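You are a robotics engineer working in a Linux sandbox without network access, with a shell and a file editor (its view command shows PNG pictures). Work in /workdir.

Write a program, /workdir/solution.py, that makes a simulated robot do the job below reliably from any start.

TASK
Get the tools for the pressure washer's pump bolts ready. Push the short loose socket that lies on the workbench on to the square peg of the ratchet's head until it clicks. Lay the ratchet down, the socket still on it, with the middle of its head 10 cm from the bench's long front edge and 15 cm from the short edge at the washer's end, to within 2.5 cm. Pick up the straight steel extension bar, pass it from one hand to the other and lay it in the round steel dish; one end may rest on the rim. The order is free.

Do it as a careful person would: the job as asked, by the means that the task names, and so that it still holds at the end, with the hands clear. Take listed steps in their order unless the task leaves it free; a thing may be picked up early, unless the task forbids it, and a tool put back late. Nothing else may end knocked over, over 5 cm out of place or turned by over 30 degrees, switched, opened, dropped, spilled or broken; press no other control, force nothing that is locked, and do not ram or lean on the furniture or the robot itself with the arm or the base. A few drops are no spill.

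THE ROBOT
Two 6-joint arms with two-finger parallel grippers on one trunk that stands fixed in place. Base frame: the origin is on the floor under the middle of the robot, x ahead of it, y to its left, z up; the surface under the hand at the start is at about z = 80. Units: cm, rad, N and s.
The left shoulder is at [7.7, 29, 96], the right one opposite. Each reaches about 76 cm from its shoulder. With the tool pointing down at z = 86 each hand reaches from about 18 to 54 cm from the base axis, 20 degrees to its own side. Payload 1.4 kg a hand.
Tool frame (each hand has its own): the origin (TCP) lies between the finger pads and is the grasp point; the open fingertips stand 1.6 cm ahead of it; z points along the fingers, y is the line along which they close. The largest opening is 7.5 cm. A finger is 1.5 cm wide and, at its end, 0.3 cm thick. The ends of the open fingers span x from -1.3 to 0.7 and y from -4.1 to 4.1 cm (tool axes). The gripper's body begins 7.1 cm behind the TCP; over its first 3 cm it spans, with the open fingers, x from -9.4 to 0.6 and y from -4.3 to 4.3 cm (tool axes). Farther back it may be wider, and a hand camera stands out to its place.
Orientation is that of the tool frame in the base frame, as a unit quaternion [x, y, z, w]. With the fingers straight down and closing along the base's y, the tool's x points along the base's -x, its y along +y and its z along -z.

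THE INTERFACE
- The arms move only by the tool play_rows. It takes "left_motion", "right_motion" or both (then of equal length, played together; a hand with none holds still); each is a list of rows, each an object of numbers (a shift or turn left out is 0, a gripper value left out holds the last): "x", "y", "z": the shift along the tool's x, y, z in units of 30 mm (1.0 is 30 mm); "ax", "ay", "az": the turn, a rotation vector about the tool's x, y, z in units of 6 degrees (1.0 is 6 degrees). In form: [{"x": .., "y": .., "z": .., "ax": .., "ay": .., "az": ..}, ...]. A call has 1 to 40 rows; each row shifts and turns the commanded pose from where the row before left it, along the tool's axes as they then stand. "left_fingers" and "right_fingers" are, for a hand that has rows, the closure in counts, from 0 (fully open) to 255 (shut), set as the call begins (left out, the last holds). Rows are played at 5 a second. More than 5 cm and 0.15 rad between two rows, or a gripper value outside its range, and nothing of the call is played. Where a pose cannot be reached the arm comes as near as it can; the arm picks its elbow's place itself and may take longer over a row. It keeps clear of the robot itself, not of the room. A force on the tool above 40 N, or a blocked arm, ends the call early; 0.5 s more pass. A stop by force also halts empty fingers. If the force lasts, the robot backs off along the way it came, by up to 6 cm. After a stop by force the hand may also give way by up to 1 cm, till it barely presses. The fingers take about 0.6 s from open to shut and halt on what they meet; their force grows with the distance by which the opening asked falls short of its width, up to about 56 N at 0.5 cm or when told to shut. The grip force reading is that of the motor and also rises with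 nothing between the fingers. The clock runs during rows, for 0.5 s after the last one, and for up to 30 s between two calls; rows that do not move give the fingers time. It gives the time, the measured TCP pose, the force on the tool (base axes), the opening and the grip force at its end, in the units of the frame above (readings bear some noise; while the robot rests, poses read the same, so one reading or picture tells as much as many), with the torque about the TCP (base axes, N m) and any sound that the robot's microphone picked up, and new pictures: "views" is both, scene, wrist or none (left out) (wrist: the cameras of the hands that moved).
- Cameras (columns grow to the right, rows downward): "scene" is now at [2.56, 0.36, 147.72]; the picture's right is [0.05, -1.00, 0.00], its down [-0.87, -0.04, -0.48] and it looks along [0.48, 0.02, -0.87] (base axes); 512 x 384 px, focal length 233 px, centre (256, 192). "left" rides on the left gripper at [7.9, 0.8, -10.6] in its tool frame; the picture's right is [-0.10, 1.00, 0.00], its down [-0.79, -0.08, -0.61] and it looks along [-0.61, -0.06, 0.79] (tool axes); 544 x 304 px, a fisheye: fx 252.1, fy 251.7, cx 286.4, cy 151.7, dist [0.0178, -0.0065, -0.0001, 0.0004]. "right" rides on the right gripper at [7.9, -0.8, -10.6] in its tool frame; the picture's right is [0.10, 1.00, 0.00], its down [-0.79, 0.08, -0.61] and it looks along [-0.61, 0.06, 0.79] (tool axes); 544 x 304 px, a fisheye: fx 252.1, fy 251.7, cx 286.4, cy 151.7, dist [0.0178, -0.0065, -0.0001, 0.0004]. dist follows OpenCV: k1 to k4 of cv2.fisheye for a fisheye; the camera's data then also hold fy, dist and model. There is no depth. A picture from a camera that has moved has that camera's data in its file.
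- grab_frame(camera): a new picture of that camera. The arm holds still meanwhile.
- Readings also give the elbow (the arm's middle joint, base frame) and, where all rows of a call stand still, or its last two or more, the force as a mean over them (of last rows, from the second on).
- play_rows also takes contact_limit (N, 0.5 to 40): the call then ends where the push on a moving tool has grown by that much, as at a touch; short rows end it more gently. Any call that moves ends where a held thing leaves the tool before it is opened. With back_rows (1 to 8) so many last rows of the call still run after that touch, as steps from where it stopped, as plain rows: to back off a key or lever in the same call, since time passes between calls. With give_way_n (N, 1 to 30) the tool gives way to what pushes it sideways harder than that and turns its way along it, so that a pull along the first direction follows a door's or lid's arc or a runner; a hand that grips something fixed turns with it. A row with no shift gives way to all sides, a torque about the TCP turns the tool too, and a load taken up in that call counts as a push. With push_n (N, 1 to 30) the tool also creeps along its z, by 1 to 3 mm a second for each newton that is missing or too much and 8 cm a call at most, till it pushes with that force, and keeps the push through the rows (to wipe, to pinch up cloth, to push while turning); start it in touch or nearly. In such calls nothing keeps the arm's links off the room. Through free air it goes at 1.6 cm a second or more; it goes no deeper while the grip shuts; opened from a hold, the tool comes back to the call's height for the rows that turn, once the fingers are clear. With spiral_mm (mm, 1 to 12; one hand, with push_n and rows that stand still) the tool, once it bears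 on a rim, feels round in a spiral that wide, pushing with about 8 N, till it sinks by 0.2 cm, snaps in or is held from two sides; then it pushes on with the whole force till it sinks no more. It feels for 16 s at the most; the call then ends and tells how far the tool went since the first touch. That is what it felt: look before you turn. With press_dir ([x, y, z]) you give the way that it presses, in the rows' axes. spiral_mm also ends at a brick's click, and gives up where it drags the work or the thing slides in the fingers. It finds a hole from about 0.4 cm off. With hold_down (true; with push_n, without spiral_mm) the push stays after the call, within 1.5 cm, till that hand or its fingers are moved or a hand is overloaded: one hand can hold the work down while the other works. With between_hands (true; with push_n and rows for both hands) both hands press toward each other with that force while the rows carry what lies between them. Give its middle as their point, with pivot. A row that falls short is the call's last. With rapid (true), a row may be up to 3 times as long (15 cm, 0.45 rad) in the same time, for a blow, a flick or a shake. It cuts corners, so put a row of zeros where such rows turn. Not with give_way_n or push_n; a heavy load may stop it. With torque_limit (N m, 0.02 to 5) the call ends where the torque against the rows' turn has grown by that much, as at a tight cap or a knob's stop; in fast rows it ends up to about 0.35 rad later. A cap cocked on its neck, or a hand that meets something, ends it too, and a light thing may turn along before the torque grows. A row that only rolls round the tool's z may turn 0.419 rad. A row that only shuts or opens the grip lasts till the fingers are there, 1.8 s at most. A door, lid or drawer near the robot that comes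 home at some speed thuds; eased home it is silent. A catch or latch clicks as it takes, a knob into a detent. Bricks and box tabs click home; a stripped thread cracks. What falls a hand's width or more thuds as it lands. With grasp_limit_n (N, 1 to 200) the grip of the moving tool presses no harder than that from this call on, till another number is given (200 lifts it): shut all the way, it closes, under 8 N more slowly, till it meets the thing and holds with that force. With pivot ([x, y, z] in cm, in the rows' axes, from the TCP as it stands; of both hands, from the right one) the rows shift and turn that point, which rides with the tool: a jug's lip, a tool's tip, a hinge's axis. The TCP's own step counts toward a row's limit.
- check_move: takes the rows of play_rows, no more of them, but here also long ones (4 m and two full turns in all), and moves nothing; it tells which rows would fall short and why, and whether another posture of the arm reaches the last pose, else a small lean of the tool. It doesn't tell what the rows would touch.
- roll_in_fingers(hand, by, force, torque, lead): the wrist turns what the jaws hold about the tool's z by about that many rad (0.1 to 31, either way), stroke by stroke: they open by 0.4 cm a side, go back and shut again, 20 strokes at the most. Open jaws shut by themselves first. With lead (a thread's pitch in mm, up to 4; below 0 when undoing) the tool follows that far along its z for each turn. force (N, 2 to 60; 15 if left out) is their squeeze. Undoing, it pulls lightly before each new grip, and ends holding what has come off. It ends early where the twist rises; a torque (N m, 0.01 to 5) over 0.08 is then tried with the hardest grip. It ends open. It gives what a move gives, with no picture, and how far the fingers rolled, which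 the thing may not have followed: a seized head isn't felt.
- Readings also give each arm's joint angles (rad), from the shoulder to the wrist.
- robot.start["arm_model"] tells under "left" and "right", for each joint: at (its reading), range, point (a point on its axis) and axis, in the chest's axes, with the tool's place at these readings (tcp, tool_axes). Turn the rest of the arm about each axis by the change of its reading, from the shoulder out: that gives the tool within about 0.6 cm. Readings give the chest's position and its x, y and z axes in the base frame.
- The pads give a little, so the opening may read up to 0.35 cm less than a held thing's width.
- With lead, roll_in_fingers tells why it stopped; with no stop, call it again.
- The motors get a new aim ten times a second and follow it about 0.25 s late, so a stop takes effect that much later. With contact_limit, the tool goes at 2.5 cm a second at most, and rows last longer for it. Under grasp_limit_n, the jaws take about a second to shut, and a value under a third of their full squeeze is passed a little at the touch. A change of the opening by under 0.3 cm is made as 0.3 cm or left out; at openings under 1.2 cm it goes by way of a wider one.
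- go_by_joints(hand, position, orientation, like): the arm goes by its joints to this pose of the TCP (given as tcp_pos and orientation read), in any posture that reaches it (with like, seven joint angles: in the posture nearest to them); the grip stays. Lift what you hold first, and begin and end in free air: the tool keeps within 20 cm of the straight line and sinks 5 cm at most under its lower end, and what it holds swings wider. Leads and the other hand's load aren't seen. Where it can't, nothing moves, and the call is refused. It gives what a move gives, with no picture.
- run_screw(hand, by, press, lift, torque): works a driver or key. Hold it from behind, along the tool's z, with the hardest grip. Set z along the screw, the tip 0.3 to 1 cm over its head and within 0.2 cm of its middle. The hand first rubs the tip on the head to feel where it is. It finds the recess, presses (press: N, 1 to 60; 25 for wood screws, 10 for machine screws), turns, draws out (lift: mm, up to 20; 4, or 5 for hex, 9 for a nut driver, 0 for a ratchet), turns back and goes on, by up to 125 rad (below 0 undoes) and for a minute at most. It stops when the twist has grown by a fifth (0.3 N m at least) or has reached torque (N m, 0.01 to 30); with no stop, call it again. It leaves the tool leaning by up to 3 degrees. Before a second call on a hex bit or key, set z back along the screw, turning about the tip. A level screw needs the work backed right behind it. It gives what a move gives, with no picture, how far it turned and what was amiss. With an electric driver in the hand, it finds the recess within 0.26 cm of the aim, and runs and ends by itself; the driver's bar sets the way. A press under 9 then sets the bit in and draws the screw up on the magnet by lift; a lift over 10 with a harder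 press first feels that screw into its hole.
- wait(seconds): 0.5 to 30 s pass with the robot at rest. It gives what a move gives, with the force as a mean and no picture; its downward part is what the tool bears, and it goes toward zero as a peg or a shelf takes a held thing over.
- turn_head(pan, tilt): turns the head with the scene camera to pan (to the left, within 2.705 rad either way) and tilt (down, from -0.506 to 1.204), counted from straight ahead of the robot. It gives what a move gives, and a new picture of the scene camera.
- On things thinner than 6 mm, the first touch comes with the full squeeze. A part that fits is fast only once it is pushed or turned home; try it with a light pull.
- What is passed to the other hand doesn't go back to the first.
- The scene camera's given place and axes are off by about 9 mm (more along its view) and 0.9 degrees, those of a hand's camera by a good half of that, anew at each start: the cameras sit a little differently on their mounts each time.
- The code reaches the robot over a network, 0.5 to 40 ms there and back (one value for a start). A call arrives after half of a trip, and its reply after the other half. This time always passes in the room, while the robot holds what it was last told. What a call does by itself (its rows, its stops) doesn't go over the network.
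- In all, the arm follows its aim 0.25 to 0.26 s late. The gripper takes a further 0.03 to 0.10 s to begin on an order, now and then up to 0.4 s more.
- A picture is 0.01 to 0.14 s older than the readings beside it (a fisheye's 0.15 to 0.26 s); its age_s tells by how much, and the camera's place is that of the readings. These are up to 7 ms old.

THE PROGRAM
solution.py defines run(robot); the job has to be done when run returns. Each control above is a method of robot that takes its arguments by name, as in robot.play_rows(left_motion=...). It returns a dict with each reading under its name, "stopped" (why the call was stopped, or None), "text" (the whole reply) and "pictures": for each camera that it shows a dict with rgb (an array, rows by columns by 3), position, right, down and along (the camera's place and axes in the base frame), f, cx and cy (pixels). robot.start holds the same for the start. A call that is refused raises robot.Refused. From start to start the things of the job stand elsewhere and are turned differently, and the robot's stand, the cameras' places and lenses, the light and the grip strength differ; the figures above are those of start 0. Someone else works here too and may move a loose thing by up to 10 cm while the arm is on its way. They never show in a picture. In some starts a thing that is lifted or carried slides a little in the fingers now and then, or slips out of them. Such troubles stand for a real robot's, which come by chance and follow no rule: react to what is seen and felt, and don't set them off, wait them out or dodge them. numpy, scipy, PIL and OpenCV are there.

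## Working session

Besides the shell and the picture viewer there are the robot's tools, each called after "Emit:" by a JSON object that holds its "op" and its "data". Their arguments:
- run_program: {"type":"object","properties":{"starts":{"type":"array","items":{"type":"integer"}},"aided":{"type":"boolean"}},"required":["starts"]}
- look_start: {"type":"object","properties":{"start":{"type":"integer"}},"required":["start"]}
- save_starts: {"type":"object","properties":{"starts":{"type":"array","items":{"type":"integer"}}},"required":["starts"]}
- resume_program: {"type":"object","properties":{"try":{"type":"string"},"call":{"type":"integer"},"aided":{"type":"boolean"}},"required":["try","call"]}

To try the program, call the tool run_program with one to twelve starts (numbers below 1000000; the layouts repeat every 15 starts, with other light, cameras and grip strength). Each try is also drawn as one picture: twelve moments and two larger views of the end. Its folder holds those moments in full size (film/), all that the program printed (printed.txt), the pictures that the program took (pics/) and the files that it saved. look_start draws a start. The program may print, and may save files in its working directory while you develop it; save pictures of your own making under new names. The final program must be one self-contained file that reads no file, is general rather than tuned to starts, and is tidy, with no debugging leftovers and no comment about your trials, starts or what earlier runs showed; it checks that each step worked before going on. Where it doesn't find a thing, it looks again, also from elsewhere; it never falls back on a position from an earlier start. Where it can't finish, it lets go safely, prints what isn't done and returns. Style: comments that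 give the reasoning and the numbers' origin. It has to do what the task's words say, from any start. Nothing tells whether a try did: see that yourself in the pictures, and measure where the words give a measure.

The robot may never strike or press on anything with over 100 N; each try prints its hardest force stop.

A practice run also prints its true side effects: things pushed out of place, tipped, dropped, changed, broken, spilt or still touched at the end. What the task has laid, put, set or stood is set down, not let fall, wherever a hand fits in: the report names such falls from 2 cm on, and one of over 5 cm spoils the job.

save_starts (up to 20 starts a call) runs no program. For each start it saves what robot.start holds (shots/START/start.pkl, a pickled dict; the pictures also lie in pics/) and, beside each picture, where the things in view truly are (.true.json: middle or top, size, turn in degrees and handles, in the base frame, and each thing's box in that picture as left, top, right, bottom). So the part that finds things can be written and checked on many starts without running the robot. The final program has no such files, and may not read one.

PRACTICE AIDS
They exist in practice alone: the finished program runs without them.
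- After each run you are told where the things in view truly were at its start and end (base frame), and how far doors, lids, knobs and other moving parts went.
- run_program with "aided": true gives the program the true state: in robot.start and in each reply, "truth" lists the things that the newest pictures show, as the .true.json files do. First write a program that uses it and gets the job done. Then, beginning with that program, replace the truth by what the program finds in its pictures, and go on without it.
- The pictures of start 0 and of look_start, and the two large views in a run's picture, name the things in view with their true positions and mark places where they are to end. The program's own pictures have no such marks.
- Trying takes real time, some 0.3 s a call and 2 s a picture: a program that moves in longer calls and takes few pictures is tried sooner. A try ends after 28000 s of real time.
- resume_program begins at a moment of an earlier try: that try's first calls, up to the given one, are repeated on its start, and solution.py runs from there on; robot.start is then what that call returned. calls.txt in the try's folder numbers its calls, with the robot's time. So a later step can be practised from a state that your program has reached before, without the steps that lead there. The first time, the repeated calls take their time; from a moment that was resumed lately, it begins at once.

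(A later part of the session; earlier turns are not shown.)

```bash
cd /workdir && python dev/final.py /workdir/old/final_try.py && sed -n 1,620p old/final_try.py
```

```text
unused def run
1861 lines; over 110: [770, 1478, 1709, 1779]
"""Gets the tools for the pressure washer's pump bolts ready.

1. Both hands' cameras tour the bench. Its grain ties all pictures into one frame, which
   calibrates the soft, inexact arms and gives the bench's corner and the loose things.
2. The left hand holds the ratchet down on the bench. The right hand leads the socket over the
   peg by sight till it drops in, and pushes till the click is heard.
3. The left hand lays the ratchet in its place, and the place is measured.
4. The left hand takes the extension bar and passes it to the right, which lays it in the dish.

Each step is checked. After a setback the hands put down what they hold, the things are sought
anew from other places, and the step is tried again. Lengths are in cm, in the base frame.
"""

import cv2
import numpy as np
from scipy import ndimage
from scipy.spatial.transform import Rotation

BENCH_Z = 80.0          # height of the bench top, from the robot's description
UP = np.array([0.0, 0.0, 1.0])
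FINGERS_DOWN = np.diag([-1.0, 1.0, -1.0])
FULL_GAP = 7.5
HANDS = ("left", "right")
OTHER = {"left": "right", "right": "left"}
SIDE = {"left": 1.0, "right": -1.0}     # sign of y on each arm's own side


class Setback(Exception):
    """A step did not work out; whoever can try it another way catches this."""


# ---------------------------------------------------------------- geometry

def unit(v):
    v = np.asarray(v, float)
    return v / np.linalg.norm(v, axis=-1, keepdims=True)


def turn(vector):
    """Rotation matrix of a rotation vector (rad)."""
    angle = np.linalg.norm(vector)
    if angle < 1e-12:
        return np.eye(3)
    x, y, z = np.asarray(vector) / angle
    k = np.array([[0, -z, y], [z, 0, -x], [-y, x, 0]])
    return np.eye(3) + np.sin(angle) * k + (1 - np.cos(angle)) * k @ k


def about(axis, degrees):
    return turn(unit(axis) * np.radians(degrees))


def turn_vector(matrix):
    return Rotation.from_matrix(matrix).as_rotvec()


def level(degrees):
    """Level unit vector, counted from the base's x toward its y."""
    return np.array([np.cos(np.radians(degrees)), np.sin(np.radians(degrees)), 0.0])


def heading(v):
    return np.degrees(np.arctan2(v[1], v[0]))


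def angle_between(a, b):
    return np.degrees(np.arccos(np.clip(unit(a) @ unit(b), -1, 1)))


class Pose:
    """A place p and axes R (as columns)."""

    def __init__(self, p, R=np.eye(3)):
        self.p, self.R = np.array(p, float), np.array(R, float)

    def __matmul__(self, other):
        return Pose(self.p + self.R @ other.p, self.R @ other.R)

    def inverse(self):
        return Pose(-self.R.T @ self.p, self.R.T)

    def at(self, points):
        return self.p + np.asarray(points, float) @ self.R.T

    def local(self, points):
        return (np.asarray(points, float) - self.p) @ self.R

    def shifted(self, by):
        return Pose(self.p + by, self.R)

    def nudged(self, step):
        """Shifted by step[:3] and turned about its own place by step[3:], in base axes."""
        return Pose(self.p + step[:3], turn(step[3:]) @ self.R)

    def step_to(self, other):
        return np.r_[other.p - self.p, turn_vector(other.R @ self.R.T)]


def axes_from(z, y):
    """Right-handed axes with this z, and y as near to the given one as can be."""
    z = unit(z)
    y = unit(y - z * (np.asarray(y) @ z))
    return np.column_stack([np.cross(y, z), y, z])


def camera_pose(picture):
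    axes = np.column_stack([picture["right"], picture["down"], picture["along"]])
    return Pose(picture["position"], Rotation.from_matrix(axes).as_matrix())


# ---------------------------------------------------------------- arms

class Arm:
    """Kinematics of one arm. The links stand at the read angles plus `offsets`, and the
    camera sits `mount` away from where it is told to be; Survey estimates both."""

    JOINTS = [0, 1, 3, 4, 5, 6]     # the third of the seven readings is a dummy
    # How far friction alone keeps each joint from its command (measured in free air).
    FRICTION = np.radians([0.25, 0.75, 0.5, 0.4, 0.4, 0.45])

    def __init__(self, name, start):
        model = start["arm_model"][name]
        chest = Pose(start["chest position"], np.array(start["chest axes"]).T)
        self.name = name
        self.home = np.array(model["at"])[self.JOINTS]
        self.limits = np.array(model["range"])[self.JOINTS]
        self.points = chest.at(np.array(model["point"])[self.JOINTS])
        self.axes = unit(np.array(model["axis"])[self.JOINTS] @ chest.R.T)
        tool_axes = Rotation.from_matrix(chest.R @ np.array(model["tool_axes"]).T).as_matrix()
        self.tool = Pose(chest.at(model["tcp"]), tool_axes)
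        read = Pose(start[name + "_tcp_pos"],
                    Rotation.from_quat(start[name + "_orientation"]).as_matrix())
        self.seat = read.inverse() @ camera_pose(start["pictures"][name])
        self.offsets = np.zeros(6)
        self.mount = np.zeros(6)
        self.take(start)
        self.aim = self.q       # the commanded angles, which the rows count from

    def take(self, reply):
        self.q = np.array(reply[self.name + "_joint angles"])[self.JOINTS]
        self.gap = reply[self.name + "_finger_gap"]
        self.force = np.array(reply[self.name + "_contact_force"])

    def chain(self, q):
        """Tool pose at these angles, and a point and the direction of each joint's axis."""
        carried, points, axes = Pose(np.zeros(3)), [], []
        for point, axis, angle in zip(self.points, self.axes, q - self.home):
            points.append(carried.at(point))
            axes.append(carried.R @ axis)
            R = turn(axis * angle)
            carried = carried @ Pose(point - R @ point, R)
        return carried @ self.tool, np.array(points), np.array(axes)

    def pose_at(self, q):
        """Where the tool truly is when these angles are read."""
        return self.chain(q + self.offsets)[0]

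    @property
    def pose(self):
        return self.pose_at(self.q)

    @property
    def camera(self):
        """The camera's true pose in the tool frame."""
        return self.seat.nudged(self.mount)

    def absorb_lag(self):
        """In free air, lag beyond friction is the sag of a load. Counting the command from
        where the arm hangs makes later moves allow for it."""
        self.aim = self.q + np.clip(self.aim - self.q, -self.FRICTION, self.FRICTION)

    def solve(self, pose, seed):
        """Angles to be read when the tool truly has this pose; None if out of reach."""
        q = seed.copy()
        low, high = self.limits[:, 0] + 0.02, self.limits[:, 1] - 0.02
        weights = np.array([1, 1, 1, 20, 20, 20])   # a turn counts as over a hand's length
        for _ in range(40):
            now, points, axes = self.chain(q + self.offsets)
            miss = now.step_to(pose) * weights
            if np.linalg.norm(miss) < 0.005:
                return q
            jac = np.vstack([np.cross(axes, now.p - points).T, axes.T]) * weights[:, None]
            step = np.linalg.solve(jac.T @ jac + 0.3 * np.eye(6), jac.T @ miss)
            q, before = np.clip(q + step / max(1, np.abs(step).max() / 0.4), low, high), q
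            if np.abs(q - before).max() < 1e-5:
                break
        return None

    def ease(self, *poses):
        """How far (rad) the postures for these poses keep from the joints' ends; -1 if out of reach."""
        q, least = self.home, np.inf
        for pose in poses:
            q = self.solve(pose, q)
            if q is None:
                return -1.0
            room = np.minimum(q - self.limits[:, 0], self.limits[:, 1] - q)
            room[2] = (q[2] - 0.45) / 2     # the elbow: near straight, the arm is soft and inexact
            room[3] *= 2                    # the wrist's pitch works near its end in all downward poses
            least = min(least, room.min())
        return least


# ---------------------------------------------------------------- pictures

def blur(image, sigma):
    return cv2.GaussianBlur(image.astype(np.float32), (0, 0), sigma)


def sample(image, pixels, border=0.0):
    """Bilinear values of a float image at pixels (..., 2)."""
    flat = np.asarray(pixels, np.float32).reshape(-1, 2)
    rows = -(-len(flat) // 1024)        # OpenCV's maps must stay under 32768 on a side
    grid = np.zeros((rows * 1024, 2), np.float32)
    grid[:len(flat)] = flat
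    values = cv2.remap(image, grid.reshape(rows, 1024, 2), None, cv2.INTER_LINEAR,
                       borderValue=border)
    return values.reshape((-1,) + image.shape[2:])[:len(flat)].reshape(
        np.shape(pixels)[:-1] + image.shape[2:])


class Grid:
    """A level raster over the bench; rows run along x, columns along y."""

    def __init__(self, x0, x1, y0, y1, cell):
        self.origin, self.cell = np.array([x0, y0], float), cell
        rows, columns = np.mgrid[:round((x1 - x0) / cell), :round((y1 - y0) / cell)]
        self.points = self.place(np.stack([rows, columns], -1))
        self.shape = rows.shape

    def place(self, cells):
        xy = self.origin + self.cell * np.asarray(cells, float)
        return np.concatenate([xy, np.full(xy.shape[:-1] + (1,), BENCH_Z)], -1)

    def pixels(self, points):
        return ((np.asarray(points)[..., :2] - self.origin) / self.cell)[..., ::-1]


# All that the hands can reach of the bench: finely for its grain, coarsely for searching.
FINE = Grid(18, 74, -48, 42, 0.1)
COARSE = Grid(14, 78, -52, 52, 0.2)


class View:
    """A picture with its lens, its given pose and the best estimate of its true pose."""

    def __init__(self, picture, arm=None):
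        self.rgb, self.arm = picture["rgb"], arm
        self.focal = np.array([picture["f"], picture.get("fy", picture["f"])])
        self.centre = np.array([picture["cx"], picture["cy"]])
        self.dist = picture.get("dist")
        self.given = camera_pose(picture)
        if arm:
            self.q, self.gap = arm.q, arm.gap
        self.pose = self.expected()
        self.grey = np.log(self.rgb.astype(np.float32).mean(2) + 10)
        self.grains, self.softened = {}, {}
        self.tied = 0
        self.find_wood()

    def expected(self):
        return self.arm.pose_at(self.q) @ self.arm.camera if self.arm else self.given

    @property
    def tool(self):
        """Where the tool was, going by this picture."""
        return self.pose @ self.arm.camera.inverse()

    def bend(self, angle):
        return 1 + np.polyval(np.r_[self.dist[::-1], 0], angle * angle)

    def image_of(self, v):
        """Pixels of points given in the camera's own axes."""
        if self.dist is None:
            return v[..., :2] / np.maximum(v[..., 2:], 1e-6) * self.focal + self.centre
        off = np.hypot(v[..., 0], v[..., 1]) + 1e-9
        angle = np.minimum(np.arctan2(off, v[..., 2]), 1.6)
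        return v[..., :2] * (angle * self.bend(angle) / off)[..., None] * self.focal + self.centre

    def project(self, points):
        return self.image_of(self.pose.local(points))

    def soft(self, sigma):
        if sigma not in self.softened:
            self.softened[sigma] = blur(self.grey, sigma)
        return self.softened[sigma]

    def find_wood(self):
        """Wood is the warmest large surface. Its tint shifts with the light, so it is read from
        each picture; the floor lies 0.35 below it on this scale, steel and the fingers 0.55."""
        logs = np.log(blur(self.rgb, 0.8) + 4)
        warmth = 2 * logs[..., 0] - logs[..., 1] - logs[..., 2]
        ahead = sample(warmth, self.project(COARSE.points[100:220:3, 120:380:3]), np.nan)
        ahead = ahead[np.isfinite(ahead)]
        if len(ahead) < 50:
            ahead = warmth.ravel()
        self.tint = warmth - np.median(ahead[ahead > np.percentile(ahead, 85) - 0.25])
        self.wood = (self.tint > -0.22) & (logs[..., 0] > np.log(35))
        # The share of each pixel that is not wood, from red less blue, scaled to be zero on any
        # grey (wood has e^0.42 times the red that grey has). It is linear, so edges stay put.
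        # Steel that mirrors the bench counts as wood: only its upper faces show.
        ratio = np.median((logs[..., 0] - logs[..., 2])[self.wood]) if self.wood.any() else 0.4
        red = blur(self.rgb[..., 0] - np.exp(ratio - 0.42) * self.rgb[..., 2], 0.5)
        around = (blur(red * self.wood, 7) + 0.01 * red.max()) / (blur(self.wood, 7) + 0.02)
        self.steel = np.clip(1.25 - red / np.maximum(0.6 * around, 5), 0, 1).astype(np.float32)
        self.clear = np.ones_like(self.steel)

    def grain(self, coarse, bench):
        """The bench top as seen from straight above, band-passed to leave the grain without
        the shadows: (grain, where it is valid, the pose it was drawn with)."""
        if coarse in self.grains:
            drift = self.grains[coarse][2].step_to(self.pose)
            if np.linalg.norm(drift[:3]) + 25 * np.linalg.norm(drift[3:]) < 0.15:
                return self.grains[coarse]
        grid = COARSE if coarse else FINE
        v = self.pose.local(grid.points).astype(np.float32)
        pixels = self.image_of(v).astype(np.float32)
        wood = cv2.morphologyEx(self.wood.astype(np.uint8), cv2.MORPH_CLOSE, np.ones((3, 3)))
        wood = cv2.erode(wood, np.ones((5, 5)), borderValue=0)
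        footprint = (v * v).sum(-1) / self.focal[0] / (self.pose.p[2] - BENCH_Z)    # cm a pixel
        valid = (cv2.remap(wood, pixels, None, cv2.INTER_NEAREST) * bench.covers(grid.points, 1.2)
                 * (footprint < (2.8 * grid.cell if self.arm else 0.9))).astype(np.float32)
        smooth = blur(self.grey, 0.9 if coarse and self.arm else 0.5)
        grey = cv2.remap(smooth, pixels, None, cv2.INTER_LINEAR) * valid
        band = sum(sign * blur(grey, s) / (blur(valid, s) + 1e-3) for sign, s in ((1, 1), (-1, 4.5)))
        self.grains[coarse] = np.tanh(band * valid / 0.05), valid, self.pose
        return self.grains[coarse]


def match_patches(first, second, half, search, most):
    """Cells of `first` and the cells of `second` that show the same grain, by correlation."""
    size = 2 * half + 1
    usable = (cv2.blur(first[1], (size, size)) > 0.93) & (cv2.blur(second[1], (size, size)) > 0.6)
    cells = np.argwhere(usable[half:-half:half, half:-half:half]) * half + half
    cells = cells[np.unique(np.linspace(0, len(cells) - 1, min(most, len(cells))).astype(int))]
    padded = cv2.copyMakeBorder(second[0], search, search, search, search, cv2.BORDER_CONSTANT)
    pairs = []
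    for r, c in cells:
        score = cv2.matchTemplate(
            padded[r - half:r + half + 1 + 2 * search, c - half:c + half + 1 + 2 * search],
            first[0][r - half:r + half + 1, c - half:c + half + 1], cv2.TM_CCOEFF_NORMED)
        _, best, _, (j, i) = cv2.minMaxLoc(score)
        if best < 0.5 or not (0 < i < 2 * search and 0 < j < 2 * search):
            continue
        n = score[i - 1:i + 2, j - 1:j + 2]     # a paraboloid through the peak gives fractions
< truncated lines 347-349 >
...e-7:
            part = np.linalg.solve(curve, [(n[2, 1] - n[0, 1]) / 2, (n[1, 2] - n[1, 0]) / 2])
            if np.abs(part).max() < 1:
                pairs.append([r, c, r + i - search + part[0], c + j - search + part[1]])
    pairs = np.array(pairs).reshape(-1, 4)
    if len(pairs) >= 8:
        _, agree = cv2.findHomography(pairs[:, :2].copy(), pairs[:, 2:].copy(), cv2.RANSAC, 1.5)
        if agree is not None and agree.sum() >= max(8, 0.3 * len(pairs)):
            return pairs[agree.ravel() > 0]
    return pairs[:0]


class Bench:
    """The bench's front left corner (the washer's end) and the way its edges run."""

    def __init__(self, views):
        # Each edge is a step: in tint at the left (floor), in brightness at the front (the
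        # bench's darker face and shelf). Edges lower down fall elsewhere in each view.
        def step(image_of, rows):
            total, seen = np.zeros(COARSE.shape), np.zeros(COARSE.shape)
            for view in views:
                flat = sample(image_of(view), view.project(COARSE.points), np.nan)
                wood = sample(view.wood.astype(np.float32), view.project(COARSE.points))
                kernel = np.r_[-np.ones(4), 0, np.ones(4)] / 4
                rise = cv2.filter2D(flat, -1, kernel[:, None] if rows else -kernel[None])
                inside = np.roll(wood, -4, 0) if rows else np.roll(wood, 4, 1)
                known = np.isfinite(rise) & (inside > 0.5)
                total[known] += np.clip(rise[known], -0.4, 0.4)
                seen += known
            return (total / (seen + 0.5)).astype(np.float32)

        fronts, lefts = step(lambda v: v.grey, True), step(lambda v: v.tint, False)
        depths, widths = np.arange(15, 50, 0.1), np.arange(5, 48, 0.1)
        best = -np.inf
        for yaw in np.arange(-20, 20.1, 0.5):
            deep, wide = level(yaw), level(yaw + 90)
            lines = depths[:, None, None] * deep + np.arange(-35, 15, 0.5)[:, None] * wide
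            front = sample(fronts, COARSE.pixels(lines)).mean(1)
            # The top's own edge is the hindmost of the strong steps.
            strong = np.flatnonzero((front > 0.5 * front.max()) & (front > np.roll(front, 1))
                                    & (front >= np.roll(front, -1)))
            depth = depths[strong[-1] if len(strong) else 0]
            lines = widths[:, None, None] * wide + (depth + np.arange(2, 30, 0.5))[:, None] * deep
            left = sample(lefts, COARSE.pixels(lines)).mean(1)
            if front.max() + left.max() > best:
                best = front.max() + left.max()
                self.clarity = min(front.max(), left.max())
                self.frame = Pose(depth * deep + widths[left.argmax()] * wide + BENCH_Z * UP,
                                  about(UP, yaw))

    def place(self, from_front, from_left, height=0.0):
        return self.frame.at([from_front, -from_left, height])

    def covers(self, points, margin):
        inside = self.frame.local(points)
        return (inside[..., 0] > margin) & (inside[..., 1] < -margin)


class Survey:
    """Puts all pictures into one true frame, and so calibrates the arms.

    The readings are off by degrees, mostly through a fixed offset in each joint. Every picture
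    shows the same flat, grained bench top, so matching the grain ties the cameras' poses to
    each other; the fingertips tie each camera to its tool. One least-squares fit gives the
    poses, the joints' offsets and the cameras' seats."""

    # Expected errors (cm, rad), from the robot's description: its "2 to 6 degrees" at the hand
    # come mostly from the wrist. SLACK is what offsets and seat leave unexplained in a picture.
    OFFSETS = np.radians([1.2, 0.8, 1.5, 2.5, 1.5, 2.5])
    MOUNT = np.array([0.4, 0.4, 0.4, 0.008, 0.008, 0.008])
    SCENE = np.array([0.9, 0.9, 0.9, 0.014, 0.014, 0.014])
    SLACK = np.array([0.09, 0.09, 0.09, 0.0035, 0.0035, 0.0035])
    TIP = np.array([0.52, FULL_GAP / 2 + 0.12, 1.55])   # a fingertip's corner nearest the camera

    def __init__(self, arms, scene):
        self.arms, self.scene = list(arms.values()), scene
        self.views = [scene]
        self.ties = {}      # (view, view) -> the rays of both to the same spots, and their weight
        self.tips = []      # (view, pixels of its two fingertips)
        self.clear = {}     # arm -> pixels that its gripper leaves free: when open, when holding
        self.bench = Bench([scene])

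    def tie(self, view, other, search):
        coarse = other is self.scene
        grid = COARSE if coarse else FINE
        first, second = view.grain(coarse, self.bench), other.grain(coarse, self.bench)
        pairs = match_patches(first, second, 14 if coarse else 16, round(search / grid.cell), 70)
        self.ties.pop((view, other), None)
        if len(pairs):
            # A match is good to about half a cell across the grain and a whole one along it.
            self.ties[view, other] = (first[2].local(grid.place(pairs[:, :2])),
                                      second[2].local(grid.place(pairs[:, 2:])),
                                      np.array([2.0, 1.0]) / grid.cell)
        return len(pairs)

    def tie_to_neighbours(self, view, count):
        valid = view.grain(False, self.bench)[1][::8, ::8]
        others = [v for v in self.views[1:self.views.index(view)] if v.tied and False in v.grains]
        others.sort(key=lambda v: -(v.grains[False][1][::8, ::8] * valid).sum())
        view.tied += sum(self.tie(view, other, 0.6) for other in others[:count])

    def guess_wrist(self, arm, views):
        """Grain that is turned by over 7 degrees does not match, so the fit starts from the best
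        of some offsets in the wrist's pitch and roll."""
        def matches_with(offsets):
            arm.offsets[[3, 5]] = np.radians(offsets)
            for view in views:
                view.pose = view.expected()
            return sum(self.tie(view, self.scene, 5.0) for view in views)

        matches_with(max(((pitch, roll) for pitch in (0, -3, 3) for roll in (0, -5, 5)), key=matches_with))

    def calibrate(self, views):
        """Takes in the first pictures, whose poses may be off by up to 5 cm on the bench."""
        self.views += views
        for arm in self.arms:
            own = [v for v in views if v.arm is arm]
            if own:
                self.tips.append((own[0], self.find_tips(own)))
                self.clear[arm] = self.find_gripper(own)
                self.guess_wrist(arm, own)
        for view in views:
            view.clear = self.clear[view.arm][0]
        for search in (5.0, 1.6):
            for view in views:
                view.tied = self.tie(view, self.scene, search)
            self.solve(6)
        for view in views:
            self.tie_to_neighbours(view, 4)
        self.solve(4)
        self.bench = Bench(self.tied_views())

    def tied_views(self):
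        return [view for view in self.views if view.tied or view is self.scene]

    def add(self, view):
        """Takes in a later picture. The first ones stay for good, of the rest the last few."""
        if len(self.views) > 20:
            old = self.views.pop(-7)
            self.ties = {pair: tie for pair, tie in self.ties.items() if old not in pair}
        self.views.append(view)
        self.tie_to_neighbours(view, 3)
        if view.tied < 40:
            view.tied += self.tie(view, self.scene, 1.6)
        self.solve(3)

    def find_tips(self, views):
        """The fingers stay put in the pictures while the bright bench moves behind them."""
        red = np.percentile([v.rgb[..., 0] for v in views], 75, axis=0).astype(np.float32)
        view, found = views[0], []
        for side in (1, -1):
            tip, root = view.image_of(view.arm.seat.local(
                np.array([self.TIP, self.TIP + [-0.3, 0.6, -3.5]]) * [1, side, 1]))
            way = unit(tip - root)
            window = tip + np.stack(np.meshgrid(*[np.arange(-36, 36, 0.25)] * 2), -1)
            values, along = sample(red, window), (window - tip) @ way
            middle = (np.percentile(values[along < -15], 12) + np.median(values[along > 5])) / 2
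            _, labels = cv2.connectedComponents((values < middle).astype(np.uint8))
            finger = labels == np.bincount(labels[(along < -18) & (labels > 0)], minlength=1).argmax()
            end = along[finger].max()
            spot = window[finger & (along > end - 3)].mean(0)
            found.append(spot + way * (end - (spot - tip) @ way))
        return np.array(found)

    def find_gripper(self, views):
        """What is never lit wood, from the fingertips' row to the picture's foot, is the gripper."""
        tips = self.tips[-1][1]
        lit = [v.rgb[..., 0] > 0.55 * np.median(v.rgb[..., 0][v.wood]) for v in views]
        never = ~np.any([v.wood & bright for v, bright in zip(views, lit)], axis=0)
        rows, columns = np.indices(never.shape)
        back = rows - np.interp(columns, *tips[np.argsort(tips[:, 0])].T)
        aside = np.maximum(columns - tips[:, 0].max(), tips[:, 0].min() - columns)
        wedge = (back > -2) & (aside < 6 + back)        # the fingers flare by about 45 degrees
        corners = np.hypot(*(np.stack([columns, rows], -1) - views[0].centre).T).T > 255
        return [1 - cv2.dilate((hidden | corners).astype(np.float32), np.ones((7, 7)))
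                for hidden in (wedge & never, wedge)]

    def solve(self, rounds):
        """Gauss-Newton over all views' poses and each arm's offsets and mount."""
        count = len(self.views)
        size = 6 * count + 12 * len(self.arms)
        own = {arm: 6 * count + 12 * k + np.arange(12) for k, arm in enumerate(self.arms)}
        for _ in range(rounds):
            normal, slope = np.zeros((size, size)), np.zeros(size)

            def add(index, jac, miss):
                normal[np.ix_(index, index)] += jac.T @ jac
                slope[index] += jac.T @ miss

            for (first, second), tie in self.ties.items():
                i, j = self.views.index(first), self.views.index(second)
                add(np.r_[6 * i:6 * i + 6, 6 * j:6 * j + 6],
                    *self.tie_terms(first.pose, second.pose, *tie))
            add(np.arange(6), np.diag(1 / self.SCENE),
                self.scene.given.step_to(self.scene.pose) / self.SCENE)
            for i, view in enumerate(self.views[1:], 1):
                expected = view.expected()
                tool, points, axes = view.arm.chain(view.q + view.arm.offsets)
                by_joints = np.vstack([np.cross(axes, expected.p - points).T, axes.T])
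                jac = np.hstack([np.eye(6), -by_joints, -np.kron(np.eye(2), tool.R)])
                miss = expected.step_to(view.pose) / self.SLACK
                trust = 1 / np.sqrt(1 + miss @ miss / 30) / self.SLACK      # a pressed arm bends
                add(np.r_[6 * i:6 * i + 6, own[view.arm]], jac * trust[:, None],
                    miss * self.SLACK * trust)
            for arm in self.arms:
                spread = np.r_[self.OFFSETS, self.MOUNT]
                add(own[arm], np.diag(1 / spread), np.r_[arm.offsets, arm.mount] / spread)
            for view, pixels in self.tips:
                def miss_at(mount):
                    tips = view.arm.seat.nudged(mount).local([self.TIP, self.TIP * [1, -1, 1]])
                    return (view.image_of(tips) - pixels).ravel() / 0.5     # half a pixel
                miss = miss_at(view.arm.mount)
                jac = [(miss_at(view.arm.mount + 1e-4 * e) - miss) / 1e-4 for e in np.eye(6)]
                add(own[view.arm][6:], np.array(jac).T, miss)
            step = -np.linalg.solve(normal, slope)
            for i, view in enumerate(self.views):
                view.pose = view.pose.nudged(step[6 * i:6 * i + 6])
            for arm in self.arms:
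                arm.offsets = arm.offsets + step[own[arm][:6]]
                arm.mount = arm.mount + step[own[arm][6:]]

    @staticmethod
    def tie_terms(first, second, rays_first, rays_second, weight):
        """How far apart the tied rays meet the bench, and how that changes with the two poses."""
        spots, jacs = [], []
        for pose, rays in ((first, rays_first), (second, rays_second)):
            way = rays @ pose.R.T
            reach = way * (BENCH_Z - pose.p[2]) / way[:, 2:]
            shift = np.concatenate([np.tile(np.eye(2), (len(way), 1, 1)),
                                    -(way[:, :2] / way[:, 2:])[..., None]], -1)
            spots.append((pose.p + reach)[:, :2])
            jacs.append(np.concatenate([shift, np.cross(reach[:, None], shift)], -1))
        miss = spots[0] - spots[1]
        jac = np.concatenate([jacs[0], -jacs[1]], -1)
        # Taken relative to the cameras' height, else shrinking the whole scene would pay.
        jac[..., [2, 8]] -= (miss / (first.p[2] + second.p[2] - 2 * BENCH_Z))[..., None]
        weight = weight / np.sqrt(1 + ((miss * weight) ** 2).sum(1, keepdims=True) / 2)
        return (jac * weight[..., None]).reshape(-1, 12), (miss * weight).ravel()


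# ---------------------------------------------------------------- finding things

class Shape:
    """A thing's outline from above: half widths along its x axis (cm), seen at `height`.
    `top` is its greatest height, `width` what the fingers meet, and `least` the score under
    which a match is not believed. A thing's frame has its origin on the bench."""

    def __init__(self, name, profile, height, top, width, least):
        self.name, self.height, self.top, self.width, self.least = name, height, top, width, least
        along, half = np.array(profile, float).T
        self.turns = along.max() > 2 * half.max()
        outline = np.r_[np.c_[along, half], np.c_[along, -half][::-1]].astype(np.float32)
        self.hull = np.array([(x, y, z) for x, y in outline for z in (0, top)])
        self.radius = np.linalg.norm(outline, axis=1).max() + 0.8
        step = 0.05 if self.radius < 3 else 0.1
        spots = np.stack(np.meshgrid(*[np.arange(-self.radius, self.radius, step)] * 2), -1)
        spots = spots.reshape(-1, 2)
        spots = spots[np.abs(spots[:, 1]) < half.max() + 0.7]
        depth = np.array([cv2.pointPolygonTest(outline, tuple(s), True) for s in spots])
        # Steel is expected in a band inside the outline, and wood in a band outside it.
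        inner, outer = (depth > 0) & (depth < 0.9), (depth < 0) & (depth > -0.6)
        self.spots = np.c_[spots, np.zeros(len(spots))][inner | outer]
        self.weights = (inner / inner.sum() - outer / outer.sum())[inner | outer]
        self.filling = np.c_[spots, np.zeros(len(spots))][depth > 0][::23]

    def kernel(self, yaw, cell):
        middle = int(self.radius / cell) + 1
        cells = np.round(self.spots @ about(UP, yaw).T / cell).astype(int) + middle
        kernel = np.zeros((2 * middle + 1, 2 * middle + 1), np.float32)
        np.add.at(kernel, (cells[:, 0], cells[:, 1]), self.weights)
        return kernel


def disc(radius):
```

```bash
cd /workdir && sed -n 620,1080p old/final_try.py
```

```text
def disc(radius):
    return [(-radius * np.cos(a), radius * np.sin(a)) for a in np.linspace(0, np.pi, 25)]


# Sizes are those of 3/8 inch drive tools, as measured in calibrated pictures; the outlines are
# a little narrower, as the flanks mirror the wood. The ratchet's x runs from the middle of its
# neck toward the head, the bar's from its middle toward the thick end.
SOCKET_LENGTH = 2.7
NECK_TO_PEG, NECK_HEIGHT = 7.08, 1.2
BAR_LENGTH, BAR_AXIS = 15.0, 0.7
DISH_RADIUS, DISH_FLOOR, DISH_HEIGHT = 7.35, 1.2, 4.2
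SOCKET = Shape("socket", disc(0.88), SOCKET_LENGTH, SOCKET_LENGTH, width=1.86, least=0.62)
DISH = Shape("dish", disc(DISH_RADIUS), DISH_HEIGHT, DISH_HEIGHT, width=None, least=0.35)
RATCHET = Shape("ratchet", [(-10.9, 0.55), (-8, 0.8), (-3.3, 0.8), (-2.2, 0.5), (3.7, 0.5),
                            (5.2, 1.5), (7.9, 1.5), (8.7, 0.9)], 1.45, 3.3, width=1.15, least=0.52)
BAR = Shape("extension bar", [(-7.5, 0.5), (4, 0.5), (5.2, 0.7), (7.5, 0.7)], 0.95, 1.7,
            width=1.25, least=0.5)


def climb(score, steps, rounds):
    """Pattern search from zero for the numbers with the highest score."""
    x, steps = np.zeros(len(steps)), np.array(steps, float)
    best = score(x)
    for _ in range(rounds):
        for _ in range(12):
            before = best
            for move in np.diag(steps)[steps > 0]:
                for trial in (x + move, x - move):
                    value = score(trial)
                    if value > best:
                        x, best = trial, value
                        break
            if best == before:
                break
        steps /= 2
    return x, best


class Finder:
    """Looks for steel shapes on the wood, in views from which other things are blanked.
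    Each of the `hulls` is a set of points that span such a thing."""

    def __init__(self, views, bench, hulls):
        self.views, self.bench, self.masks = views, bench, []
        for view in views:
            mask = view.clear.copy()
            for hull in hulls:
                ahead = hull[view.pose.local(hull)[:, 2] > 0]
                if len(ahead) >= 3:
                    pixels = view.project(ahead).round().astype(np.int32)
                    cv2.fillConvexPoly(mask, cv2.convexHull(pixels), 0)
            self.masks.append(mask)

    def steel_at(self, points):
        """From +0.5 where the views show steel at these points to -0.5 for wood, 0 where nothing
        is known; and how well each point is seen. Near views count for more."""
        total = weight = seen = 0.0
        for view, mask in zip(self.views, self.masks):
            pixels = view.project(points)
            clear = sample(mask, pixels)
            share = clear / (((points - view.pose.p) ** 2).sum(-1) / 400) ** 2
            total = total + share * (sample(view.steel, pixels) - 0.5)
            weight, seen = weight + share, np.maximum(seen, clear)
        seen = (seen * self.bench.covers(points, 0.3)).astype(np.float32)
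        return (total / (weight + 1e-9) * seen).astype(np.float32), seen

    def search(self, shape, allowed):
        """The best place for a shape among the allowed cells of the coarse grid: (pose, score)."""
        steel, _ = self.steel_at(COARSE.points + shape.height * UP)
        best, pose = -np.inf, None
        for yaw in range(0, 360, 3) if shape.turns else [0]:
            score = cv2.filter2D(steel, -1, shape.kernel(yaw, COARSE.cell),
                                 borderType=cv2.BORDER_CONSTANT)
            score[~allowed] = -1
            cell = np.unravel_index(score.argmax(), score.shape)
            if score[cell] > best:
                best, pose = score[cell], Pose(COARSE.place(cell), about(UP, yaw))
        return self.refine(shape, pose)

    def refine(self, shape, pose, lengthwise=True):
        """The best place near this one, at its height: (pose, score). A perfect match scores 1,
        also if up to a quarter of it is hidden."""
        reach = shape.radius + 3
        x, y, z = pose.p
        grid = Grid(x - reach, x + reach, y - reach, y + reach, 0.07)
        steel, seen = self.steel_at(grid.points + (z - BENCH_Z + shape.height) * UP)
        steel = blur(steel, 1.0)

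        def moved(by):
            return Pose(pose.at([by[0], by[1], 0]), about(UP, by[2]) @ pose.R)

        def under(image, by):
            return sample(image, grid.pixels(moved(by).at(shape.spots)))

        by, score = climb(lambda by: under(steel, by) @ shape.weights,
                          [0.3 * lengthwise, 0.3, 2.0 * shape.turns], 5)
        return moved(by), score / max(under(seen, by) @ np.abs(shape.weights) / 2, 0.75)


def contrast(view, points, outward, sigma):
    """How much brighter the view is just outward of these points than just inward of them."""
    here = view.project(points)
    across = (0.7 + 0.5 * sigma) * unit(view.project(points + 0.05 * outward) - here)
    sides = sample(view.soft(sigma), np.array([here + across, here - across]))
    return sides[0] - sides[1]


def fit_socket(view, socket):
    """Slides a socket (origin at its foot, z up its axis) along its x, which in a hand runs
    between the pads, till its dark mouth meets the one in the view: (pose, score). The rim round
    the mouth may be dark or bright, so the radius is left open."""
    outward = np.array([level(a) for a in range(0, 360, 6)])

    def score(x, sigma):
        slide, radius = x
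        points = socket.at(radius * outward + [slide, 0, SOCKET_LENGTH])
        return np.tanh(contrast(view, points, outward @ socket.R.T, sigma) / 0.5).mean()

    start = max((np.array([slide, 0.85]) for slide in np.arange(-0.8, 0.81, 0.1)),
                key=lambda x: score(x, 1.2))
    x, best = climb(lambda x: score(start + x, 0.7), [0.04, 0.04], 4)
    return socket @ Pose([start[0] + x[0], 0, 0]), best


def free_length(view, pivot, way):
    """How far a held bar stands out along `way`, by where a strip of steel between wood ends in
    the view; 0 if there is none. The strip may lie aside, and its start may be hidden."""
    lengths = np.arange(2.5, BAR_LENGTH, 0.2)
    asides = np.arange(-2.6, 2.7, 0.2)[:, None, None] * unit(np.cross(way, pivot - view.pose.p))
    steel = sample(view.steel, view.project(pivot + lengths[:, None] * way + asides))
    gain = np.cumsum(steel[6:-6] - np.maximum(steel[:-12], steel[12:]) - 0.4, axis=1)
    gain -= np.minimum.accumulate(gain, axis=1)
    return lengths[gain.max(0).argmax()] if gain.max() > 4 else 0.0     # 1.3 cm of clear strip


def fit_bar_end(view, pivot, end, hinge):
    """How far (degrees) a held bar has tipped about the hinge between the pads, by where its thick
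    end, a round face with a dark square hole, shows in the view; and a score up to 1. The face
    may lie a little aside, and its chamfer leaves its size open."""
    ring = np.array([level(a) for a in range(0, 360, 10)])
    flats = np.repeat(ring[::9], 5, axis=0)
    square = flats + np.tile(np.linspace(-0.8, 0.8, 5), 4)[:, None] * np.cross(UP, flats)
    length = np.linalg.norm(end - pivot)
    tips = np.arange(-0.55, 0.55, 0.07 / length)
    tries = np.array(np.meshgrid(tips, np.arange(-1.2, 1.21, 0.07), [0.85, 0.92, 1.0, 1.08])).reshape(3, -1).T

    def edges(points, outward):
        tip, aside, size = tries.T[..., None, None]
        way = np.cos(tip) * unit(end - pivot) + np.sin(tip) * unit(np.cross(hinge, end - pivot))
        points, outward = (v[:, :1] * hinge + v[:, 1:2] * np.cross(way, hinge) for v in (points, outward))
        return np.tanh(contrast(view, pivot + length * way + aside * hinge + size * points, outward, 1.0) / 0.4)

    rims = np.abs(edges(0.85 * ring, ring)).mean(-1)
    roundest = np.argsort(-rims)[:800]
    tries, rolls = tries[roundest], [about(UP, a) for a in range(0, 90, 10)]
    scores = rims[roundest] + np.max([edges(0.48 * square @ R, flats @ R).mean(-1) for R in rolls], 0)
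    return np.degrees(tries[scores.argmax(), 0]), scores.max() / 2


def bar_in_dish(view, dish):
    """How clearly (up to 1) a dark strip, a little narrower than the bar, runs from the dish's
    rim down to its floor. The empty dish shows only soft glints, which stay under 0.25."""
    shares, best = np.linspace(0.1, 0.8, 24)[:, None], 0.0
    for yaw in range(0, 360, 3):
        high = dish.at(-DISH_RADIUS * level(yaw) + (DISH_HEIGHT + BAR_AXIS) * UP)
        for aside in np.arange(-3, 3.1, 0.25):
            low = dish.at(5 * level(yaw) + aside * level(yaw + 90) + (DISH_FLOOR + BAR_AXIS) * UP)
            axis = low + shares * (high - low)
            across = unit(np.cross(high - low, view.pose.p - axis))
            outward = np.array([across, -across])
            flanks = np.tanh(contrast(view, axis + 0.58 * outward, outward, 0.7) / 0.3)
            best = max(best, (flanks * sample(view.clear, view.project(axis))).mean(1).min())
    return best


class Head:
    """The ratchet's head in its own axes: from the peg's foot, x away from the handle and z up
    the peg. Its chrome shows any shade, but the two screws are always dark and its edges stay."""

    PEG_HALF, PEG_TOP = 0.45, 1.08
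    RING = 0.87
    SCREWS = np.array([[-1.77, 0.605, 0], [-1.77, -0.605, 0]])
    OUTLINE = [(-2.85, 0.72), (-1.75, 1.46), (0.86, 1.46), (1.68, 0.8)]
    OUTLINE_Z = -0.15
    MIDDLE = np.array([-0.7, 0, -0.7])
    HEIGHT = 2.15           # of the peg's foot above the bench
    ROLL = 23.0             # it rests on its reversing lever and one edge of its back

    def __init__(self):
        half, top = self.PEG_HALF, self.PEG_TOP
        corners = [(half, half), (-half, half), (-half, -half), (half, -half)]
        lines = [((*a, top), (*b, top), 8) for a, b in zip(corners, corners[1:] + corners[:1])]
        lines += [((*a, 0.25), (*a, top), 6) for a in corners]
        ring = [(*(self.RING * level(a))[:2], 0.07) for a in range(0, 361, 15)]
        lines += [(a, b, 1) for a, b in zip(ring, ring[1:])]
        rim = [(x, y, self.OUTLINE_Z) for x, y in self.OUTLINE]
        rim += [(x, -y, z) for x, y, z in rim[::-1]]
        lines += [(a, b, 4) for a, b in zip(rim, rim[1:])]
        self.edges = np.concatenate([np.linspace(a, b, 2 * n + 1)[1::2] for a, b, n in lines])
        self.ways = np.concatenate([np.tile(unit(np.subtract(b, a)), (n, 1)) for a, b, n in lines])
        circle = np.array([level(a) for a in range(0, 360, 45)])
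        self.dots = self.SCREWS[:, None] + 0.07 * circle
        self.halos = self.SCREWS[:, None] + 0.33 * circle

    def resting(self, ratchet, roll=ROLL):
        """Where the head is if the ratchet lies on the bench at this pose."""
        return ratchet @ Pose([NECK_TO_PEG, -0.5 * np.sin(np.radians(roll)), self.HEIGHT],
                              about([1, 0, 0], roll))

    def carrier(self, head):
        """The ratchet's frame that goes with this head."""
        return head @ self.resting(Pose(np.zeros(3))).inverse()

    def score(self, pose, views, sigma):
        total = 0.0
        for view in views:
            grey = view.soft(sigma)
            pixels = view.project(pose.at(np.r_[self.edges, self.edges + 0.1 * self.ways]))
            here, way = pixels[:len(self.edges)], unit(pixels[len(self.edges):] - pixels[:len(self.edges)])
            across = (0.7 + 0.5 * sigma) * way[:, ::-1] * [1, -1]
            sides = sample(grey, np.array([here + across, here - across]))
            edges = np.tanh(np.abs(sides[0] - sides[1]) / 0.35) * sample(view.clear, here)
            pixels = view.project(pose.at(np.array([self.halos, self.dots])))
            halos, dots = sample(grey, pixels)
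            darkness = np.sort(halos, 1)[:, :5].mean(1) - dots.mean(1)
            screws = np.tanh(darkness / 0.6) * sample(view.clear, pixels[1, :, 0])
            total += edges.mean() + screws.mean()
        return total / len(views)

    def fit(self, pose, views, free, within=0.6):
        """The pose near this one that suits the views; `free` are first steps for shifts along
        the ratchet's x, level y and the vertical (cm) and for roll and yaw (degrees)."""
        along = pose.R[:, 0]
        across = unit(np.cross(UP, along))

        def moved(x):
            return Pose(pose.p + x[0] * along + x[1] * across + x[2] * UP,
                        about(UP, x[4]) @ about(along, x[3]) @ pose.R)

        offsets = np.arange(-within, within + 0.01, 0.1)
        start = max((np.array([a, b, 0, 0, 0]) for a in offsets for b in offsets),
                    key=lambda x: self.score(moved(x), views, 1.2))
        start += climb(lambda x: self.score(moved(start + x), views, 1.2), free, 2)[0]
        x, score = climb(lambda x: self.score(moved(start + x), views, 0.7), np.array(free) / 2, 4)
        return moved(start + x), score

    def follow(self, pose, view):
        """Shifts the head in its own plane till the screw nearer the camera meets the darkest
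        dot about it. That one stays in sight when the socket and the fingers hide the rest."""
        k = np.argmin(np.linalg.norm(pose.at(self.SCREWS) - view.pose.p, axis=1))
        shifts = np.stack(np.meshgrid(*[np.arange(-0.5, 0.51, 0.02)] * 2, [0.0]), -1).reshape(-1, 3)
        points = np.array([self.halos[k], self.dots[k]]) + shifts[:, None, None]
        greys = sample(view.soft(0.7), view.project(pose.at(points)))
        darkness = np.sort(greys[:, 0], 1)[:, :6].mean(1) - greys[:, 1].mean(1)
        return pose @ Pose(shifts[darkness.argmax()])


HEAD = Head()


# ---------------------------------------------------------------- moving

def lean(hand, yaw=0.0, pitch=0.0, roll=0.0):
    """Tool axes: turned inward by yaw, then leant so that the fingers point ahead by pitch
    and toward the other arm by roll (degrees)."""
    side = SIDE[hand]
    return (about([1, 0, 0], -side * roll) @ about([0, 1, 0], -pitch)
            @ about(UP, -side * yaw) @ FINGERS_DOWN)


def slanted(way, slant, tilt=0.0):
    """Tool axes with the fingers closing across the level direction `way`: they point along it
    by `slant` from straight down (the camera trails), and are tilted about it (degrees)."""
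    z = np.sin(np.radians(slant)) * way - np.cos(np.radians(slant)) * UP
    return about(way, tilt) @ axes_from(z, np.cross(UP, way))


class Body:
    """The robot's controls, in true poses."""

    def __init__(self, robot):
        self.robot = robot
        self.arms = {hand: Arm(hand, robot.start) for hand in HANDS}
        self.reply = robot.start
        self.survey = None
        self.held = {}      # hand -> (shape, its pose in the tool frame)
        self.heard = ""

    def take(self, reply):
        self.reply = reply
        self.heard += reply.get("heard", "")
        for arm in self.arms.values():
            arm.take(reply)
        return reply

    def check_holds(self):
        """The thinnest part that is ever held, the bar's square, keeps the jaws 0.6 cm apart."""
        lost = [(hand, self.held.pop(hand)[0]) for hand in list(self.held) if self.arms[hand].gap < 0.45]
        for hand, shape in lost:
            raise Setback(f"the {shape.name} has slipped from the {hand} hand")

    def route(self, hand, goals, pace):
        """Joint angles along straight lines through the goals, `pace` cm (or a twentieth of
        that in rad) apart, slowing at the end so that the soft arm does not overshoot.
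        At a joint's end it may stay 1.5 cm short of a goal."""
        def span_of(step):
            return max(np.linalg.norm(step[:3]), 20 * np.linalg.norm(step[3:]))

        arm = self.arms[hand]
        q, angles = arm.aim, []
        start = arm.pose_at(q)
        for goal in goals:
            step = start.step_to(goal)
            span = span_of(step)
            shares = np.linspace(0, 1, int(span / pace) + 2)[1:]
            if goal is goals[-1] and span > pace / 2:
                shares = np.r_[shares[:-1], 1 - shares[0] * np.array([0.45, 0.12, 0])]
            for share in shares:
                found = arm.solve(start.nudged(share * step), q)
                if found is not None:
                    q = found
                    angles.append(q)
            if span_of(arm.pose_at(q).step_to(goal)) > 1.5:
                raise Setback(f"the {hand} hand cannot reach {goal.p.round(1)}")
            start = goal
        return angles

    def rows(self, hand, angles):
        """Rows, in their units of 3 cm and 6 degrees, from the command through these angles."""
        arm = self.arms[hand]
        poses = [arm.chain(q)[0] for q in [arm.aim, *angles]]
        steps = [before.inverse() @ after for before, after in zip(poses, poses[1:])]
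        return [dict(zip(("x", "y", "z", "ax", "ay", "az"),
                         np.r_[step.p / 3, np.degrees(turn_vector(step.R)) / 6].tolist()))
                for step in steps]

    def permitted(self, hand, *goals):
        """Whether the robot, which keeps clear of its own body, would follow through these goals."""
        arm = self.arms[hand]
        angles = [arm.solve(goal, arm.aim) for goal in goals]
        if any(q is None for q in angles):
            return False
        reply = self.robot.check_move(**{hand + "_motion": self.rows(hand, angles)})
        return "fall short" not in reply["text"]

    def play(self, routes, **options):
        """Plays the routes of one or both hands. True if nothing stopped them."""
        length = max(len(angles) for angles in routes.values())
        for first in range(0, length, 40):
            parts = {hand: [angles[min(k, len(angles) - 1)] for k in range(first, min(first + 40, length))]
                     for hand, angles in routes.items()}
            rows = {hand + "_motion": self.rows(hand, part) for hand, part in parts.items()}
            reply = self.take(self.robot.play_rows(**rows, **options))
            # After a stop, or a pose out of reach, the rows count from where the tool is.
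            short = [hand for hand in routes
                     if reply["stopped"] or f"{hand} hand out of reach" in reply["text"]]
            for hand, part in parts.items():
                self.arms[hand].aim = self.arms[hand].q if hand in short else part[-1]
            self.check_holds()
            if short:
                return False
        return True

    def press(self, hand, *goals, pace=0.5, **options):
        """A move that may end in touch: the soft arm presses by 3 to 4 N for each cm it falls short."""
        return self.play({hand: self.route(hand, goals, pace)}, **options)

    def move(self, hand, *goals, pace=2.5, **options):
        """A move through free air."""
        self.press(hand, *goals, pace=pace, **options)
        self.arms[hand].absorb_lag()
        if np.linalg.norm(self.arms[hand].pose.p - goals[-1].p) > 3.5:
            raise Setback(f"the {hand} hand was held up on its way")

    def rest(self, hand, rows=2, **options):
        return self.play({hand: [self.arms[hand].aim] * rows}, **options)

    def settle(self, hand, goal, tolerance=0.15, tries=4):
        """Friction leaves the tool millimetres off its command, so the miss is added to it."""
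        arm = self.arms[hand]
        for _ in range(tries):
            miss = arm.pose.step_to(goal)
            if np.linalg.norm(miss[:3]) < tolerance and np.linalg.norm(miss[3:]) < 0.015:
                break
            self.press(hand, arm.pose_at(arm.aim).nudged(0.8 * miss), pace=2.0)

    def fingers(self, hand, gap, rows=4, **options):
        counts = int(round(255 * (1 - gap / FULL_GAP)))
        self.rest(hand, rows, **{hand + "_fingers": counts}, **options)

    def pictured(self, hand):
        """The picture that came with the last reply."""
        view = View(self.reply["pictures"][hand], self.arms[hand])
        if self.survey.clear:
            view.clear = self.survey.clear[view.arm][int(view.gap < FULL_GAP - 0.2)]
        return view

    def photograph(self, hand, *goals, pace=2.5, touching=False):
        """Moves, and takes a picture after a rest, as it may be 0.26 s old."""
        arm = self.arms[hand]
        angles = self.route(hand, goals, pace) or [arm.aim]
        if not self.play({hand: angles + angles[-1:] * 2}, views="wrist"):
            self.rest(hand, views="wrist")
        if goals and not touching:
            arm.absorb_lag()
        return self.pictured(hand)

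    def look(self, hand, *goals, pace=2.5):
        view = self.photograph(hand, *goals, pace=pace)
        self.survey.add(view)
        return view

    def overview(self):
        """A new picture from the head, which stays as it was calibrated."""
        view = View(self.robot.grab_frame(camera="scene")["pictures"]["scene"])
        view.pose = self.survey.scene.pose
        return view

    def parking(self, hand):
        """Out to the side, where the arm hides nothing from the head's camera."""
        return Pose([24, 40 * SIDE[hand], 100], FINGERS_DOWN)

    # TCP behind the bench's front edge, to the arm's own side, above the bench; yaw, pitch, roll.
    # They vary every joint, look at the bench's near half and keep 15 cm short of the washer.
    CALIBRATION = [(2, 14, 17, 0, -8, 0), (8, 6, 12, -25, 12, 15), (6, 0, 18, 30, 10, 20),
                   (10, 8, 11, 85, 25, 0), (2, -6, 12, 60, -5, 25), (0, 18, 10, 70, 0, -8)]

    def within_reach(self, hand, pose):
        """The pose, drawn toward the shoulder as far as that eases a strained arm."""
        arm = self.arms[hand]
        inward = unit((arm.points[0] - pose.p) * [1, 1, 0])
        return max((pose.shifted(by * inward) for by in np.arange(0, 19, 1.5)),
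                   key=lambda nearer: min(arm.ease(nearer), 0.15))

    def tour(self, hand, stations, shift, take_picture):
        """Pictures from stations like those above, shifted to give another angle each time."""
        front, views = self.survey.bench.place(0, 27)[0], []
        for depth, out, height, *angles in stations:
            pose = Pose([front + depth, SIDE[hand] * out, BENCH_Z + height], lean(hand, *angles))
            pose = self.within_reach(hand, pose.shifted(shift))
            if self.arms[hand].ease(pose) > 0.05:
                views.append(take_picture(hand, pose, pace=3.0))
        self.move(hand, self.parking(hand), pace=3.0)
        return views

    def calibrate(self, shift):
        for arm in self.arms.values():
            arm.offsets, arm.mount = np.zeros(6), np.zeros(6)
        self.play({hand: self.route(hand, [self.parking(hand)], 3.0) for hand in HANDS})
        reply = self.take(self.robot.turn_head(pan=shift[1] / 30, tilt=1.0))
        self.survey = Survey(self.arms, View(reply["pictures"]["scene"]))
        tours = [self.tour(hand, self.CALIBRATION, shift, self.photograph) for hand in HANDS]
        self.survey.calibrate(tours[0] + tours[1])
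        # Three well tied pictures fix an arm's offsets; a true edge is a step of 0.15 or more.
        if min(sum(view.tied > 40 for view in views) for views in tours) < 3:
            raise Setback("the hands' pictures do not match the head's")
        if self.survey.bench.clarity < 0.08:
            raise Setback("the bench's corner is not to be seen")


# ---------------------------------------------------------------- handling things
```

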